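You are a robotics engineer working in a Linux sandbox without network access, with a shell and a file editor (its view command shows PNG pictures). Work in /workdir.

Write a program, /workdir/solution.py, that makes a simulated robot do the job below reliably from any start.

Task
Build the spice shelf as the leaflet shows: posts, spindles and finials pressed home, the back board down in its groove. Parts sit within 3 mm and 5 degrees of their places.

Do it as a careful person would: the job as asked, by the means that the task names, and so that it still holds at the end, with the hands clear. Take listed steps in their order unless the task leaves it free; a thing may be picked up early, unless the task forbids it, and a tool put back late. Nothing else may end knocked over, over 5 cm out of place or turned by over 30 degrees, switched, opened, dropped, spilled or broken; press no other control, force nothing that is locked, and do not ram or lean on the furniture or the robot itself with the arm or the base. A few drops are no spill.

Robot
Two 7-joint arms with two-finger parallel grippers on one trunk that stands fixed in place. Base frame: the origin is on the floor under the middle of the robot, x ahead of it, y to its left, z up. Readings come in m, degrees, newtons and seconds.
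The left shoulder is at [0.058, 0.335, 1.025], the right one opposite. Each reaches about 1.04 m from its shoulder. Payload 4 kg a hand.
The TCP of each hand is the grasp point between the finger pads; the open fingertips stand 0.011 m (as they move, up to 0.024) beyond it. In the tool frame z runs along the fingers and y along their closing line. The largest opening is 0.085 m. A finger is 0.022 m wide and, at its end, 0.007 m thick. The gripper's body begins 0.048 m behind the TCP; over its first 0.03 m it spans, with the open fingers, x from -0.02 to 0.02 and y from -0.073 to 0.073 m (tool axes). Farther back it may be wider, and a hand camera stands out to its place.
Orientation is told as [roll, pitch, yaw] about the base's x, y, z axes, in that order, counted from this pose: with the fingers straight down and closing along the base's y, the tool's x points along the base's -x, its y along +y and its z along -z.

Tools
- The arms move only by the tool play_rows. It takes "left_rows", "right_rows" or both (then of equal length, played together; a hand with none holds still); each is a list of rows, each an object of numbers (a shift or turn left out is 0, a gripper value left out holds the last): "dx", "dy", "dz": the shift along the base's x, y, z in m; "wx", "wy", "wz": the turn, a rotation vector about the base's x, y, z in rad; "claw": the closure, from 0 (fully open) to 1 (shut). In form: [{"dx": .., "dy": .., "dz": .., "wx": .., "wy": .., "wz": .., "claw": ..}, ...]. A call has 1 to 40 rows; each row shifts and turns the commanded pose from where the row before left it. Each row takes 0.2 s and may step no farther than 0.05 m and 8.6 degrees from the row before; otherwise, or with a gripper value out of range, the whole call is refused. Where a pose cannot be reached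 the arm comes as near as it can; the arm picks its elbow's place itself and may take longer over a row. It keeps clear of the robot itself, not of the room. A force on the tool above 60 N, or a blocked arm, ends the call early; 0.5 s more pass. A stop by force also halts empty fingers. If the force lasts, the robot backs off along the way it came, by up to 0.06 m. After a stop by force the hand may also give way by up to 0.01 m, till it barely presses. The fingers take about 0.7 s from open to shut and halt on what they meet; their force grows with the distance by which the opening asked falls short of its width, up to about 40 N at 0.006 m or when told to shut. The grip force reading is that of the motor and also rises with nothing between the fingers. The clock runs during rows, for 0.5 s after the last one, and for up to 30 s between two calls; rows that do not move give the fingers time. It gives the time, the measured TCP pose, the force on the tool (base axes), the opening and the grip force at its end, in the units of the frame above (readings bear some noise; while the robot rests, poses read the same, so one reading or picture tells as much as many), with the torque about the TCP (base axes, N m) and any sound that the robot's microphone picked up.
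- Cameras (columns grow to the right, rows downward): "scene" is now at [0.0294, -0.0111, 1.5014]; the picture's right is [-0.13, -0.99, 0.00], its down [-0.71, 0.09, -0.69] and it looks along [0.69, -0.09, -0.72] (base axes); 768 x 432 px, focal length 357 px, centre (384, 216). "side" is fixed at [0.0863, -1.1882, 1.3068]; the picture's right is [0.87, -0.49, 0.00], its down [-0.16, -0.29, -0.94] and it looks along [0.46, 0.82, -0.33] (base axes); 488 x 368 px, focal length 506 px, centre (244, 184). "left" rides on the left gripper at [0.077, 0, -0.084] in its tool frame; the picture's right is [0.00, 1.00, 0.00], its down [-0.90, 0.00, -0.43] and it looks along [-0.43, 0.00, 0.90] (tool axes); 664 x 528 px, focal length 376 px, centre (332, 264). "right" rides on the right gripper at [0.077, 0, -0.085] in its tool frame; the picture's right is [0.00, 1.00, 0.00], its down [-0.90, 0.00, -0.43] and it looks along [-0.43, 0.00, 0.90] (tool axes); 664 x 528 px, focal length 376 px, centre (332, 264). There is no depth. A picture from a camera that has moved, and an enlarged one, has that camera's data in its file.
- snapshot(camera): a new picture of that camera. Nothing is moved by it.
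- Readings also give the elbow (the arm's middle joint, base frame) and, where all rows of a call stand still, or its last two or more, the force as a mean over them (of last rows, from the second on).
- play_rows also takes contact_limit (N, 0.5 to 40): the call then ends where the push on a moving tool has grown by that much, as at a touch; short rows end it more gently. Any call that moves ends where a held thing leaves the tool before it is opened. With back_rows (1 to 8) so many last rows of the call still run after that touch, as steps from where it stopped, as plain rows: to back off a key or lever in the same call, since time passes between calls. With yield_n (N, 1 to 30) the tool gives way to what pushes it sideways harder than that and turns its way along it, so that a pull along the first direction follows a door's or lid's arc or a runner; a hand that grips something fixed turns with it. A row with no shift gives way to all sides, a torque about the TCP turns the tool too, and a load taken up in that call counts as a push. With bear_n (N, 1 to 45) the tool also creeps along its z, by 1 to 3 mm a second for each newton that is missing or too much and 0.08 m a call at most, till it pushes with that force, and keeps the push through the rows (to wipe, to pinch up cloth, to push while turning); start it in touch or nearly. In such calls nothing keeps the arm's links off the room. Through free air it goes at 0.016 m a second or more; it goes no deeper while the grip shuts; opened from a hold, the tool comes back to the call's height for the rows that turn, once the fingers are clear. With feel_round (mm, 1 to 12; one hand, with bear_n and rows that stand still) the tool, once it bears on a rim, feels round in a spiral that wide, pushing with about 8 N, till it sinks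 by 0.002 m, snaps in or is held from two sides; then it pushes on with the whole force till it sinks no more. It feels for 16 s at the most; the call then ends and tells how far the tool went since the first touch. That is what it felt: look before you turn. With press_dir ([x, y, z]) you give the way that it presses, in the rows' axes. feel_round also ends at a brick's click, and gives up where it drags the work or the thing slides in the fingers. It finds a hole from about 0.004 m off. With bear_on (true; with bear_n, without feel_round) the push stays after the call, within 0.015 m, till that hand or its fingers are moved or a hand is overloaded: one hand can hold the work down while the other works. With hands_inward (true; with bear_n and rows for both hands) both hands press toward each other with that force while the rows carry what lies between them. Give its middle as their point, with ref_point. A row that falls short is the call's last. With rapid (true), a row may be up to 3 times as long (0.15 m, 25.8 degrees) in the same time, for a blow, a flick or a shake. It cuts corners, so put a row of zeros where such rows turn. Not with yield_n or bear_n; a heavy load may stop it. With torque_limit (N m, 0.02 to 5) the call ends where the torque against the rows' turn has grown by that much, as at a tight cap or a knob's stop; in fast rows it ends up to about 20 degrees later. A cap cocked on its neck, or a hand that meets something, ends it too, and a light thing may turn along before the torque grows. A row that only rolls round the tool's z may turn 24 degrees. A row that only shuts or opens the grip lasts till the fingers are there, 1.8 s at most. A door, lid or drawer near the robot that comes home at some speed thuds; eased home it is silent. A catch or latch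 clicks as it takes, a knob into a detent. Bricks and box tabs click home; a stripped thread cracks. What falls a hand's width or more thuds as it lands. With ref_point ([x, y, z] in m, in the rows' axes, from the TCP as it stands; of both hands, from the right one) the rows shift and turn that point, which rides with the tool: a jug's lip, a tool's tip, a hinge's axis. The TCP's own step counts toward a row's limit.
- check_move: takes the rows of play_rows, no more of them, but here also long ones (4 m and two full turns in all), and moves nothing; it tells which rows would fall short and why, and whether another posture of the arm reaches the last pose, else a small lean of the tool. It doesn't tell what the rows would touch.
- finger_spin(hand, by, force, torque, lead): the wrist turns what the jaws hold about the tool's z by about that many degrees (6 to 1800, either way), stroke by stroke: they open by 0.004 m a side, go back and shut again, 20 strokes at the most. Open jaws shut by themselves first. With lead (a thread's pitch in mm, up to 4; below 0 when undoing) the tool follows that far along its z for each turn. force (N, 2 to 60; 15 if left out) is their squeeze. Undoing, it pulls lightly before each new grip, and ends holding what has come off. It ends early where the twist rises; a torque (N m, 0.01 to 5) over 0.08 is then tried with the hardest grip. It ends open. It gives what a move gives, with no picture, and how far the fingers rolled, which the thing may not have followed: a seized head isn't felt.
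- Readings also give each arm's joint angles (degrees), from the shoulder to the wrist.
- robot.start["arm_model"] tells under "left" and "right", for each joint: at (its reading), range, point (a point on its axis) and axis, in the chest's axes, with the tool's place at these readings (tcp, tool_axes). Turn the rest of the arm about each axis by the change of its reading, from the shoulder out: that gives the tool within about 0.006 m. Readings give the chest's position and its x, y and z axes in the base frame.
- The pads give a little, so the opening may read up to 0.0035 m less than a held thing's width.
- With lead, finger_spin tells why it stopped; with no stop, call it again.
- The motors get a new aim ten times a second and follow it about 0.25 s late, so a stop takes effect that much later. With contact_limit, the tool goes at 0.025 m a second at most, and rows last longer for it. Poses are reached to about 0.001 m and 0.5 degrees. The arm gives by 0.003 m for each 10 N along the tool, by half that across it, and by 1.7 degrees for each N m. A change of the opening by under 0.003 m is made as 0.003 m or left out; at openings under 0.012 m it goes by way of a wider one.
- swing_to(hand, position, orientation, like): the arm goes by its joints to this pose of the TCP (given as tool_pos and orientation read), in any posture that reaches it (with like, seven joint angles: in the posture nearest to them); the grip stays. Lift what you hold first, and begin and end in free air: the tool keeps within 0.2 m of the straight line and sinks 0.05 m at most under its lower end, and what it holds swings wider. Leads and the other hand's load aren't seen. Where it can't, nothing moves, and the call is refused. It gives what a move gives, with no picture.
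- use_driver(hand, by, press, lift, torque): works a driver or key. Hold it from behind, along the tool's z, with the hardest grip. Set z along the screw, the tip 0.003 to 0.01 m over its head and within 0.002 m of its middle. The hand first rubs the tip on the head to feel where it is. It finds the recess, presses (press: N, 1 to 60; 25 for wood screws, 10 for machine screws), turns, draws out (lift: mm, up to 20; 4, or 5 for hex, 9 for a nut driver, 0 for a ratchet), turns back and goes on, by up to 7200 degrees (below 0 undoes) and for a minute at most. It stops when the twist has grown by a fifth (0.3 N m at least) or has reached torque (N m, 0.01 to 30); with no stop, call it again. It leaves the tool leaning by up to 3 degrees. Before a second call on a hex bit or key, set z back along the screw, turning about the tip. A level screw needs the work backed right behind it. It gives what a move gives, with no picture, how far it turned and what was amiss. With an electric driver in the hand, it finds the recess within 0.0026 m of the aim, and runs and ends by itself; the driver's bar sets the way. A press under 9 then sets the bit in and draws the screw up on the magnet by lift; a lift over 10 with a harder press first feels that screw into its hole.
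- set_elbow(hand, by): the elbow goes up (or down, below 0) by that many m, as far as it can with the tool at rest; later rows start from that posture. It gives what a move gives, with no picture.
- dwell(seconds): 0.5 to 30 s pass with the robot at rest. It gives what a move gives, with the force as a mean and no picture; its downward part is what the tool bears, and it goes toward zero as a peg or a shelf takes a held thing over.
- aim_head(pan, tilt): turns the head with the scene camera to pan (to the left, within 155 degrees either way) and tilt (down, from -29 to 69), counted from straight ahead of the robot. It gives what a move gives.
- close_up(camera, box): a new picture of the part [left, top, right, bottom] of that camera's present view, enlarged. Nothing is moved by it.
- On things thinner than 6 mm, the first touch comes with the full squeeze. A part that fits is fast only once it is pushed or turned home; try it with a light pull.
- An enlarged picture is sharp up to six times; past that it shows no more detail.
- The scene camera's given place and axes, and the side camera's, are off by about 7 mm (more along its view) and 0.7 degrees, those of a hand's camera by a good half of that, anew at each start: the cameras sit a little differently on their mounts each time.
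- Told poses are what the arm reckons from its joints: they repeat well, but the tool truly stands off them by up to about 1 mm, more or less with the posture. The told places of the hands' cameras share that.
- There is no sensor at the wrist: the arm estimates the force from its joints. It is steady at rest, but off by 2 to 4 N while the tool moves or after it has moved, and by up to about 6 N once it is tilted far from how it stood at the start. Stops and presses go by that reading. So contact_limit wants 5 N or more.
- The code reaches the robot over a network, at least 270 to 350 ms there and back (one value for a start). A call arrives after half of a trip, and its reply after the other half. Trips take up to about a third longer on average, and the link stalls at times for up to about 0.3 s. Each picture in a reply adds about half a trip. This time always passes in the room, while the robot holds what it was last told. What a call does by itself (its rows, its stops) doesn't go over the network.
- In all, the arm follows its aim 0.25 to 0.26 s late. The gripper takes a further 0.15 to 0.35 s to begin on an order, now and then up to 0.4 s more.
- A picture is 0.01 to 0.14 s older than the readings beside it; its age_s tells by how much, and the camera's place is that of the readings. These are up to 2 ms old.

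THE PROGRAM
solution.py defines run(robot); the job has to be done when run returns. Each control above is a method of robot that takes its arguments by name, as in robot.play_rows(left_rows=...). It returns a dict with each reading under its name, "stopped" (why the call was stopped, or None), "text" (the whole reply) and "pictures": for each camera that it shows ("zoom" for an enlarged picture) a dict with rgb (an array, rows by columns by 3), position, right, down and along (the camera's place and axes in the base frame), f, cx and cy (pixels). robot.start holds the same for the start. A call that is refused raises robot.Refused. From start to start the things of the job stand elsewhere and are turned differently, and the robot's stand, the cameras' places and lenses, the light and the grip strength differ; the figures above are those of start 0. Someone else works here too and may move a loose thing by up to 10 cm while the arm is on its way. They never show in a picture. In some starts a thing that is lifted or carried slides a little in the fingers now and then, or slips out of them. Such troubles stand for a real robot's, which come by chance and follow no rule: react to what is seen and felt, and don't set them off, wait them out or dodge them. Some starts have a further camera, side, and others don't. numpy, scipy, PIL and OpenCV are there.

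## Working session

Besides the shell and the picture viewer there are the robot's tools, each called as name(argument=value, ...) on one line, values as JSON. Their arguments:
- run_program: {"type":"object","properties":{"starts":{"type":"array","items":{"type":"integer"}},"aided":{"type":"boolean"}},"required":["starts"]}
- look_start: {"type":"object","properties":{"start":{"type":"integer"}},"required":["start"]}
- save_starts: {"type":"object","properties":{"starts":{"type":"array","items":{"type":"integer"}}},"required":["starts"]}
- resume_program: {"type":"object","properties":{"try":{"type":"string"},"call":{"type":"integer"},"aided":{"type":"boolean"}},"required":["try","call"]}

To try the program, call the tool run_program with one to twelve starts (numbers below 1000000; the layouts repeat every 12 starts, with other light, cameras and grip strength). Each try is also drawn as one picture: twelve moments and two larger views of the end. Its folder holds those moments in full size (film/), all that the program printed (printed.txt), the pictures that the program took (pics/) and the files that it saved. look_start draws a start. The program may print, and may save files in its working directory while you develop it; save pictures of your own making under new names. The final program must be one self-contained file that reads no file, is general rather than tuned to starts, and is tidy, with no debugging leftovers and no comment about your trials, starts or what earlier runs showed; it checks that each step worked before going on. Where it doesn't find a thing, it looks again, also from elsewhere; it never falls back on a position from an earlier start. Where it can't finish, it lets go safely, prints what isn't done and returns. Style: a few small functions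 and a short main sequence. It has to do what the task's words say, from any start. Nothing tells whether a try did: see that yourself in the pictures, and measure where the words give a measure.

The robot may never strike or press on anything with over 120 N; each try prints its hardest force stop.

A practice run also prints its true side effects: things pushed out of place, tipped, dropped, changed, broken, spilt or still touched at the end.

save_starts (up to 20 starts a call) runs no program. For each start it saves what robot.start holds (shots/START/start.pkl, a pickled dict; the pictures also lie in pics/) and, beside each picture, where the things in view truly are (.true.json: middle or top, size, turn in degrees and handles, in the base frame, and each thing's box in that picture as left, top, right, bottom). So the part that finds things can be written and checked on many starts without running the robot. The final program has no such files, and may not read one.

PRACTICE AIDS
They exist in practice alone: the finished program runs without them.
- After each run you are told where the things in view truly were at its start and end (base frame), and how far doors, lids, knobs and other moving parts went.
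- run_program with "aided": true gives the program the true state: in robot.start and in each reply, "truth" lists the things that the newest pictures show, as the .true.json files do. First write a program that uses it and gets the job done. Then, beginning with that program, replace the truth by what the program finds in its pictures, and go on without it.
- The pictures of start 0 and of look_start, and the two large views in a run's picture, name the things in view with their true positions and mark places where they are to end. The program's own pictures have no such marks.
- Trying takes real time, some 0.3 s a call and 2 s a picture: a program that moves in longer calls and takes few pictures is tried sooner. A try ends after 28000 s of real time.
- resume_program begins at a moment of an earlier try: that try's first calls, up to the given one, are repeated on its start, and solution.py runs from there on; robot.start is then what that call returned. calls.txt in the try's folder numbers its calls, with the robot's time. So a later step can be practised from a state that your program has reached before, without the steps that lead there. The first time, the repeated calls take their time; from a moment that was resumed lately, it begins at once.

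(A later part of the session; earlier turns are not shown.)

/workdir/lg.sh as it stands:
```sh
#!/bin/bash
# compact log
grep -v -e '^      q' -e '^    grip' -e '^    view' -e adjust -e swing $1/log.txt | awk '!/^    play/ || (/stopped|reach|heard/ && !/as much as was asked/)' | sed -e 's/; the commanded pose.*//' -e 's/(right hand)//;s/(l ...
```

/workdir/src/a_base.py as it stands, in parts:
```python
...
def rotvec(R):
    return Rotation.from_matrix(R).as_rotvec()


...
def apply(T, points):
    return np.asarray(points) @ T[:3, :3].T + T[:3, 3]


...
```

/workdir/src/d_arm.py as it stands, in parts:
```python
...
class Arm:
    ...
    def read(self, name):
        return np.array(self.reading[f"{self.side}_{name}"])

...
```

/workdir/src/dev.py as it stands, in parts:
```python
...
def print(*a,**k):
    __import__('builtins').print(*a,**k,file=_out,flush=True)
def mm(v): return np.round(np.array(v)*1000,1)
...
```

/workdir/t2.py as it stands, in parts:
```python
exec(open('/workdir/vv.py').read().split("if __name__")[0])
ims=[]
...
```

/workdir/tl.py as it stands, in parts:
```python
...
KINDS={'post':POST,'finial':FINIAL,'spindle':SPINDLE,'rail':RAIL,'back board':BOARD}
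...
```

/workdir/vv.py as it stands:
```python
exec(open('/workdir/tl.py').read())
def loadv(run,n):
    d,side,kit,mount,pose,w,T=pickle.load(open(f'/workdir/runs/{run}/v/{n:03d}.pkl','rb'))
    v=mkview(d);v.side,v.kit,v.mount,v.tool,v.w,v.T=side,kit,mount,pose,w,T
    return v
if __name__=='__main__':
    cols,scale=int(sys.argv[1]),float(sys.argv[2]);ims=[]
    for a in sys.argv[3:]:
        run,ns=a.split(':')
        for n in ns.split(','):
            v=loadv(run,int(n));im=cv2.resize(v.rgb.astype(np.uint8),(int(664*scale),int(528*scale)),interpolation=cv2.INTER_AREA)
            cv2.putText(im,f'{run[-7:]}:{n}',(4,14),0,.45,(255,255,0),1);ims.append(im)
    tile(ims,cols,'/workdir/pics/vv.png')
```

```bash
cd /workdir; cat > t4.py <<'E'
exec(open('/workdir/vv.py').read().split("if __name__")[0])
for run in ('011_start0','011_start1','011_start6','011_start7'):
    out=[]
    for f in sorted(glob.glob(f'runs/{run}/v/*.note')):
        n=int(f[-8:-5]);N=pickle.load(open(f,'rb'));k=KINDS[N['kind']];r=[]
        for m in (n-1,n):
            v=loadv(run,m);P=v.kit@v.tool@N['hold'];c=apply(P,Z*k.length/2)
            t=min((t for t in v.T if k.name in t['name']),key=lambda t:np.linalg.norm(c-t['centre']),default=None)
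            r.append(str(mm((t['centre']-c)@(v.kit@v.tool)[:3,:3]).round().astype(int))+'t%d'%t['tilt'] if t else 'none')
        out.append(f"{n}{k.name[0]} "+'>'.join(r))
    print(run,' ; '.join(out).replace('  ',' '))
E
python3 t4.py; ./lg.sh runs/011_start6 | tail -5 | cut -c1-1200; ./lg.sh runs/011_start7 | tail -4 | cut -c1-400; ls runs/011_start6/film; ls runs/011_start6/v | tail -12
```

```text
011_start0 11p [0 0 0]t90>[0 0 0]t1 ; 18p [0 1 0]t90>[ 0 -1 -1]t1 ; 22s [ 0 0 -1]t1>[ 0 0 -1]t0 ; 26s [0 0 0]t0>[0 0 0]t0 ; 30s [ 0 0 -1]t0>[1 0 0]t0 ; 34s [ 0 -1 -1]t0>[0 0 0]t0 ; 41s [0 0 0]t0>[0 0 0]t0 ; 45s [0 0 0]t0>[1 0 0]t1 ; 49s [0 0 0]t0>[0 1 0]t1
011_start1 7p [0 0 0]t90>[0 0 0]t1 ; 14p [0 0 0]t90>[0 0 0]t0 ; 18s [ 0 0 -1]t0>[0 0 0]t0 ; 22s [ 0 0 -1]t0>[0 0 0]t0 ; 35s [ 0 1 -1]t0>[0 0 0]t0 ; 42s [ 0 0 -1]t0>[0 0 0]t0
011_start6 9p [0 0 0]t90>[0 0 0]t0 ; 15p [-1 0 1]t90>[0 0 1]t0 ; 23s [1 0 0]t0>[ 1 0 -1]t0 ; 28s [1 1 0]t1>[1 0 0]t0 ; 33s [1 0 0]t0>[ 1 -1 1]t0 ; 38s [1 0 0]t0>[ 0 -1 1]t0 ; 43s [1 0 0]t0>[0 0 0]t1 ; 48s [0 0 0]t1>[0 0 0]t0 ; 53s [ 1 -1 0]t0>[ 0 -1 -1]t1 ; 62f [0 0 0]t0>[0 0 0]t0 ; 66f [-1 0 0]t0>[-1 0 0]t0
011_start7 7p [1 0 0]t90>[ 0 0 -1]t0
PLAN rail left direct w20 cost 1.6 part [-110. 0. 0.] [0. 0. 1.] ; pick p[-110 2 14] tilt 10 az -90 cam az -90 | place p[-38 2 65] tilt 10 az -90 cam az -90 ; rail holes 6; spindles [[0.6, -2.7, -0.0], [0.3, -2.9, -0.0]]; shift [-0.1 -2.8 0.2] [0. 0. -0.1]; took 20.0 [-0.8 0. 20.7]; rail holes 3; in hand [-0.7 -0.2 -0.2] [-0.27 0.1 -1.85]; touch [0.7 -0.5 22.4]
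PLAN finial left direct w20 cost 1.7 part [-130. -220. -7.] [0. 0. 1.] ; pick p[-130 -221 10] tilt 10 az -47 cam az -47 | place p[-38 162 85] tilt 10 az -10 cam az -10 ; shift [4.9 -2.7 0. ] [0. 0. 0.]
PLAN finial left direct w20 cost 1.9 part [-125. -223. -7.] [0. 0. 1.] ; pick p[-129 -219 9] tilt 10 az -45 cam az -45 | place p[-44 162 84] tilt 10 az -0 cam az -0 ; shift [0.2 0.1 -0. ] [0. 0. 0.]; took 20.0 [0.6 0. 28.3]; touch [1.4 -0.7 20.7]; feel l t 499.7 p [-45.9 161. 81.6] F [-1.7 0.1 0.9] w 20.0 the left tool went since the first touch: [-0.0028, -0.0007, -0.0233] heard: snap, snap stops so far: 1, the hardest at 76 N stopped in row ; pressed [-2.3 -1. -3.1] True
PLAN finial right direct w20 cost 1.7 part [-93. -230. -7.] [0. 0. 1.] ; pick p[-90 -230 10] tilt 0 az 0 cam az 13 | place p[-35 -161 85] tilt 0 az 0 cam az 20 ; shift [0.7 0.5 0. ] [0. 0. 0.]; took 20.0 [-3.5 0. 28.6]; touch [0.7 0.1 1.5]; pressed [1.4 0.5 -4.6] True; play r t 531.7 p [-34.7 -160. 124.9] F [-0.9 -0.8 -0.7] w 31.2 heard: snap stops so far: 1, the hardest at 76 N; board [110.8 -0.4 -18. ] [0. 0. 0.06]
PLAN back board right direct w8 cost 4.0 part [109. -0. 21.] [-0.22 0. 0.98] ; pick p[99 -6 64] tilt 51 az 80 cam az 105 | place p[38 -6 75] tilt 50 az 90 cam az 90 ; shift [0. 0. 0.] [-0. -0. -0.]; took 9.6 [-60.2 0. 58.8]; play r t 552.6 p [88.9 -10.4 65.5] F [2.7 2. -0.2] w 8.4 stops so far: 2, the hardest at 76 N stopped in row 6 : the arm was blocked; flat [-0.1 0.4 -0.5]; wall 15.0; depth [38.3 16.5 -8.2] [0.8 -0.13 -0.2 ];
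FOUND finial [-126.8 -259.9 -7.2] [0. 0. 1.];FOUND finial [-82.1 -220.7 -7.2] [0. 0. 1.];FOUND post [105.7 -244.2 -8. ] [-0.64 -0.77 0. ];FOUND post [78.5 -393.2 -8. ] [-0.29 0.96 0. ]
PLAN post left direct w20 cost 3.0 part [78. -393. -8.] [-0.29 0.96 0. ] ; pick p[73 -376 7] tilt 50 az -73 cam az -73 | place p[-28 150 42] tilt 40 az 130 cam az -50 ; shift [0.4 -0.8 0. ] [-0. -0. -0.2]; took 19.5 [20.5 0. 49.2]; holes 3 [-0.7 0.2 0.3]; touch [0.3 -0.1 1.2]; pressed [1. -1.3 -16.4] True
PLAN post left relay w76 cost 8.1 part [106. -244. -8.] [-0.64 -0.77 0. ] ; pick p[104 -249 1] tilt 20 az -40 cam az -40 | place p[-85 -304 1] tilt 10 az -85 cam az -85 ; shift [-7.6 6.5 0. ] [-0. -0. -0.1]
Traceback (most recent call last):; File "solution.py", line 1123, in run; fit_turned(b, POST, HOLES[k]); ~~~~~~~~~~^^^^^^^^^^^^^^^^^^^; File "solution.py", line 997, in fit_turned; plan = bench.plan(kind, seat); File "solution.py", line 900, in plan; raise Unfinished(f"no {kind.name} can be gripped");<run_path>.Unfinished: no post can be gripped;;
00_0s.png
01_35s.png
02_67s.png
03_95s.png
04_123s.png
05_162s.png
06_201s.png
07_251s.png
08_313s.png
09_390s.png
10_491s.png
11_583s.png
062.note
062.pkl
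063.pkl
064.pkl
065.pkl
066.note
066.pkl
067.pkl
068.pkl
069.pkl
070.pkl
071.pkl
```

```bash
cd /workdir; python3 vv.py 3 0.7 011_start6:53,55,56,62,66,68; python3 - <<'E'
from PIL import Image
im=Image.open('/workdir/runs/011_start6/film.png').crop((200,740,440,860)).resize((960,480),Image.LANCZOS);im.save('/workdir/pics/a.png')
E
```

```text
(no output)
```

View /workdir/pics/vv.png

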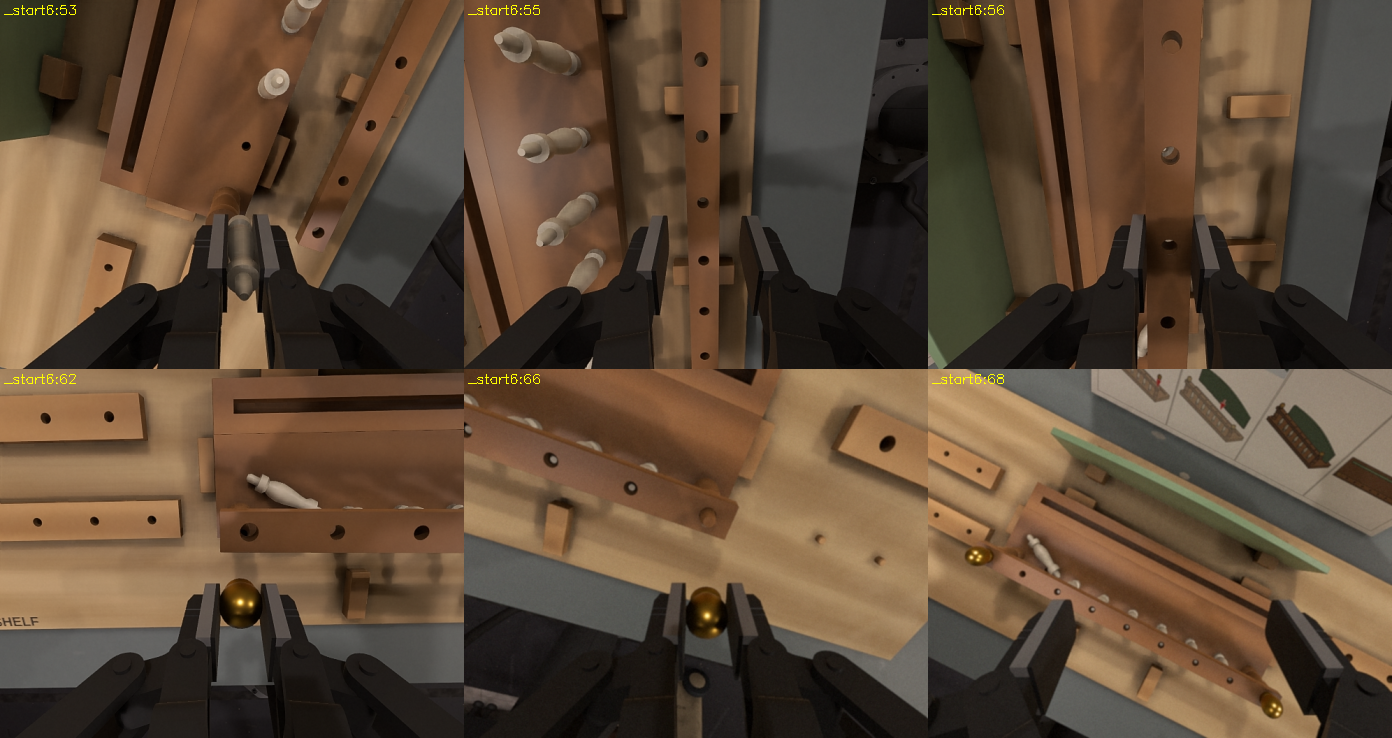

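View /workdir/pics/a.png

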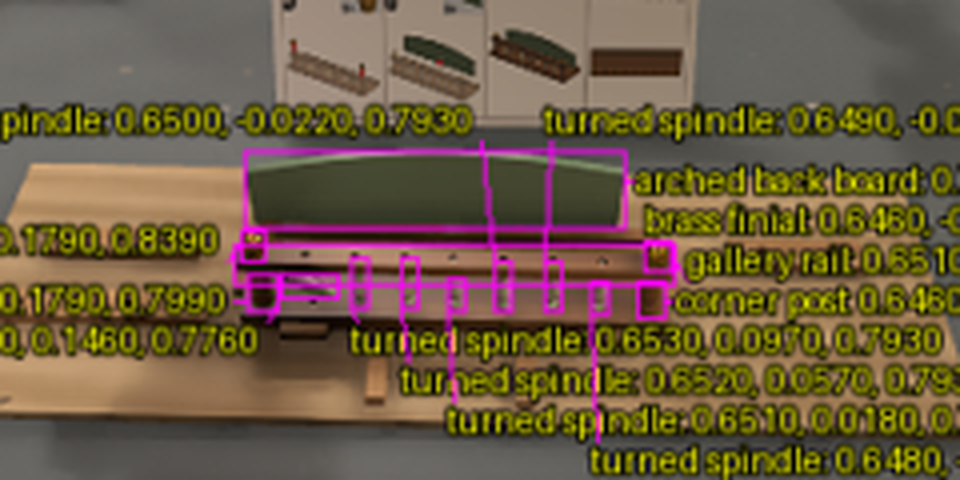

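```bash
cd /workdir; awk '/PLAN rail/{p=1} p' runs/011_start6/log.txt | grep -v '^      q' | cut -c1-420 | sed -e 's/  */ /g' | head -24; grep -m2 -h "as much as was asked" runs/011_start6/log.txt | cut -c100-700; grep -h "snap" runs/011_start6/log.txt | tail -3 | sed -e 's/  */ /g'| cut -c1-500
```

```text
PLAN rail left direct w20 cost 1.6 part [-110. 0. 0.] [0. 0. 1.] 
 pick p[-110 2 14] tilt 10 az -90 cam az -90 z 0.2 | place p[-38 2 65] tilt 10 az -90 cam az -90 z 0.2 | hold [-1. 0. 20.4]
 grip l t 450.2 p [-44.6 151.8 133.6] off [-0. 0.1 -0.3] [0.1 0. 0. ] F [-1. 0.1 -0.2] w 34.4 q [ 2 47 -20 66 10 61 52] stops so far: 1, the hardest at 76 N
 play l t 452.9 p [-109.7 2.7 63.9] off [ 0.3 0.2 -0.4] [ 0.1 -0.1 0.3] F [-1.2 -0.6 0.9] w 34.4 q [ 13 53 -24 68 13 58 57] stops so far: 1, the hardest at 76 N
 view 55 | rail [-110 -2 0] tilt 0
 rail holes 6
 spindles [[0.6, -2.7, -0.0], [0.3, -2.9, -0.0]]
 shift [-0.1 -2.8 0.2] [ 0. 0. -0.1]
 play l t 455.3 p [-110.3 0.3 44.5] off [-0.2 0.5 -0. ] [ 0.1 -0.1 0. ] F [-0.5 0.3 -0.5] w 34.4 q [ 14 55 -24 68 13 55 57] stops so far: 1, the hardest at 76 N
 play l t 457.8 p [-109.3 0.1 14.4] off [ 0.8 0.3 -0.1] [ 0.1 -0.1 0. ] F [-0. 0.2 0.2] w 34.4 q [ 14 57 -24 69 14 52 57] stops so far: 1, the hardest at 76 N
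 grip l t 459.3 p [-109.6 -0. 14.8] off [-0.3 -0.1 0.4] [0. 0. 0.] F [0.9 1.1 1.3] w 20.0 q [ 14 57 -24 69 14 52 57] stops so far: 1, the hardest at 76 N
 took 20.0 [-0.8 0. 20.7]
 play l t 462.2 p [-38.5 -0. 100.4] off [-1. 0. -0.2] [-0.3 0.1 -0.2] F [0.2 0.3 0.1] w 20.0 q [ 15 61 -24 42 12 75 62] stops so far: 1, the hardest at 76 N
 view 56 | rail [-38 -3 86] tilt 0
 rail holes 3
 in hand [-0.7 -0.2 -0.2] [-0.27 0.1 -1.85]
 play l t 464.2 p [-37.5 -0.2 93.2] off [ 0. -0.2 0.6] [0.2 0.1 0.3] F [-0.2 0.5 -0.5] w 20.0 q [ 15 62 -24 42 12 74 62] stops so far: 1, the hardest at 76 N
 play l t 465.9 p [-36.9 -0.6 88. ] off [ 0.7 -0.5 32.4] [0.2 0.1 0.3] F [-0.3 -0.7 2.9] w 20.0 q [ 15 62 -24 43 12 74 62] stops so far: 1, the hardest at 76 N stopped in row 1 (left hand): the force on the tool changed by as much as was asked; the commanded pose now lies on the row's line, as far along as the tool got
 touch [ 0.7 -0.5 22.4]
 view 57 | rail [-36 -4 73] tilt 0 | spindle [-36 -1 23] tilt 0
 grip l t 468.2 p [-37. -0.6 88. ] off [-0.1 -0. 0. ] [0. 0. 0.] F [ 0.6 -0.9 0.9] w 34.4 q [ 15 62 -24 43 12 74 62] stops so far: 1, the hardest at 76 N
 play l t 470.1 p [-37.4 -0.6 132.4] off [-0.4 -0. -0.6] [ 0. -0. -0.] F [-0.4 0.6 -0.3] w 34.4 q [ 16 60 -24 38 12 80 62] stops so far: 1, the hardest at 76 N
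 view 58 | rail [-36 -4 73] tilt 0
PLAN finial left direct w20 cost 1.7 part [-130. -220. -7.] [0. 0. 1.] 
19.2 q [ 48  60  14  92   9 -33 -19] stopped in row 2 (right hand): the force on the tool changed by as much as was asked; the commanded pose now lies on the row's line, as far along as the tool got
 19.2 q [  32   55   -5  113  128   55 -166] stopped in row 2 (right hand): the force on the tool changed by as much as was asked; the commanded pose now lies on the row's line, as far along as the tool got
 feel l t 499.7 p [-45.9 161. 81.6] off [0. 0. 0.] [0. 0. 0.] F [-1.7 0.1 0.9] w 20.0 q [ 15 46 1 74 2 49 -14] the left tool went since the first touch: [-0.0028, -0.0007, -0.0233] heard: snap, snap stops so far: 1, the hardest at 76 N stopped in row 10 (left hand): it sank and bears again, or is held from two sides; the commanded pose is now the measured one
 play r t 527.8 p [ -33.3 -160.3 81. ] off [ 0.7 0.4 33.9] [ 0.1 0. -0.1] F [ 0. -0.8 0.1] w 20.0 q [ 2 63 -44 50 40 79 -15] heard: snap stops so far: 1, the hardest at 76 N stopped in row 2 (right hand): the force on the tool changed by as much as was asked; the commanded pose now lies on the row's line, as far along as the tool got
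 play r t 531.7 p [ -34.7 -160. 124.9] off [-0. 0.2 -0.5] [ 0. 0. -0.] F [-0.9 -0.8 -0.7] w 31.2 q [ 3 60 -45 47 38 84 -14] heard: snap stops so far: 1, the hardest at 76 N
```

```bash
cd /workdir; cat > t5.py <<'E'
exec(open('/workdir/vv.py').read().split("if __name__")[0])
for n in (55,56,57,62):
    v=loadv('011_start6',n)
    print(n,'kit yaw',np.degrees(rotvec(v.kit[:3,:3]))[2].round(2),'tool y',(v.kit@v.tool)[:3,1].round(4))
    for t in v.T:
        if any(k in t['name'] for k in('rail','base','kit')):print('   ',{k:t[k] for k in t if k not in('box','boxes')})
E
python3 t5.py
```

```text
55 kit yaw -1.45 tool y [-0.9998  0.0206 -0.0017]
    {'name': 'gallery rail', 'centre': [0.605, 0.02, 0.77], 'size': [0.352, 0.02, 0.012], 'yaw': -90.0, 'tilt': 0, 'foot_top_z': [0.764, 0.776]}
    {'name': 'shelf kit board', 'centre': [0.715, 0.02, 0.756], 'size': [0.84, 0.29, 0.032], 'yaw': -90.0, 'tilt': 0, 'foot_top_z': [0.74, 0.772]}
56 kit yaw -1.45 tool y [-0.9996  0.0282  0.0017]
    {'name': 'gallery rail', 'centre': [0.676, 0.018, 0.856], 'size': [0.352, 0.02, 0.012], 'yaw': -92.0, 'tilt': 0, 'foot_top_z': [0.848, 0.863]}
    {'name': 'shelf kit board', 'centre': [0.715, 0.02, 0.756], 'size': [0.84, 0.29, 0.032], 'yaw': -90.0, 'tilt': 0, 'foot_top_z': [0.74, 0.772]}
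57 kit yaw -1.45 tool y [-0.9998  0.0195  0.0017]
    {'name': 'gallery rail', 'centre': [0.678, 0.017, 0.843], 'size': [0.352, 0.02, 0.012], 'yaw': -91.0, 'tilt': 0, 'foot_top_z': [0.837, 0.849]}
    {'name': 'shelf kit board', 'centre': [0.715, 0.02, 0.756], 'size': [0.84, 0.29, 0.032], 'yaw': -90.0, 'tilt': 0, 'foot_top_z': [0.74, 0.772]}
62 kit yaw -1.45 tool y [-0.0206 -0.9998 -0.0017]
    {'name': 'gallery rail', 'centre': [0.678, 0.017, 0.843], 'size': [0.352, 0.02, 0.012], 'yaw': -91.0, 'tilt': 0, 'foot_top_z': [0.837, 0.849]}
    {'name': 'shelf kit board', 'centre': [0.715, 0.02, 0.756], 'size': [0.84, 0.29, 0.032], 'yaw': -90.0, 'tilt': 0, 'foot_top_z': [0.74, 0.772]}
```

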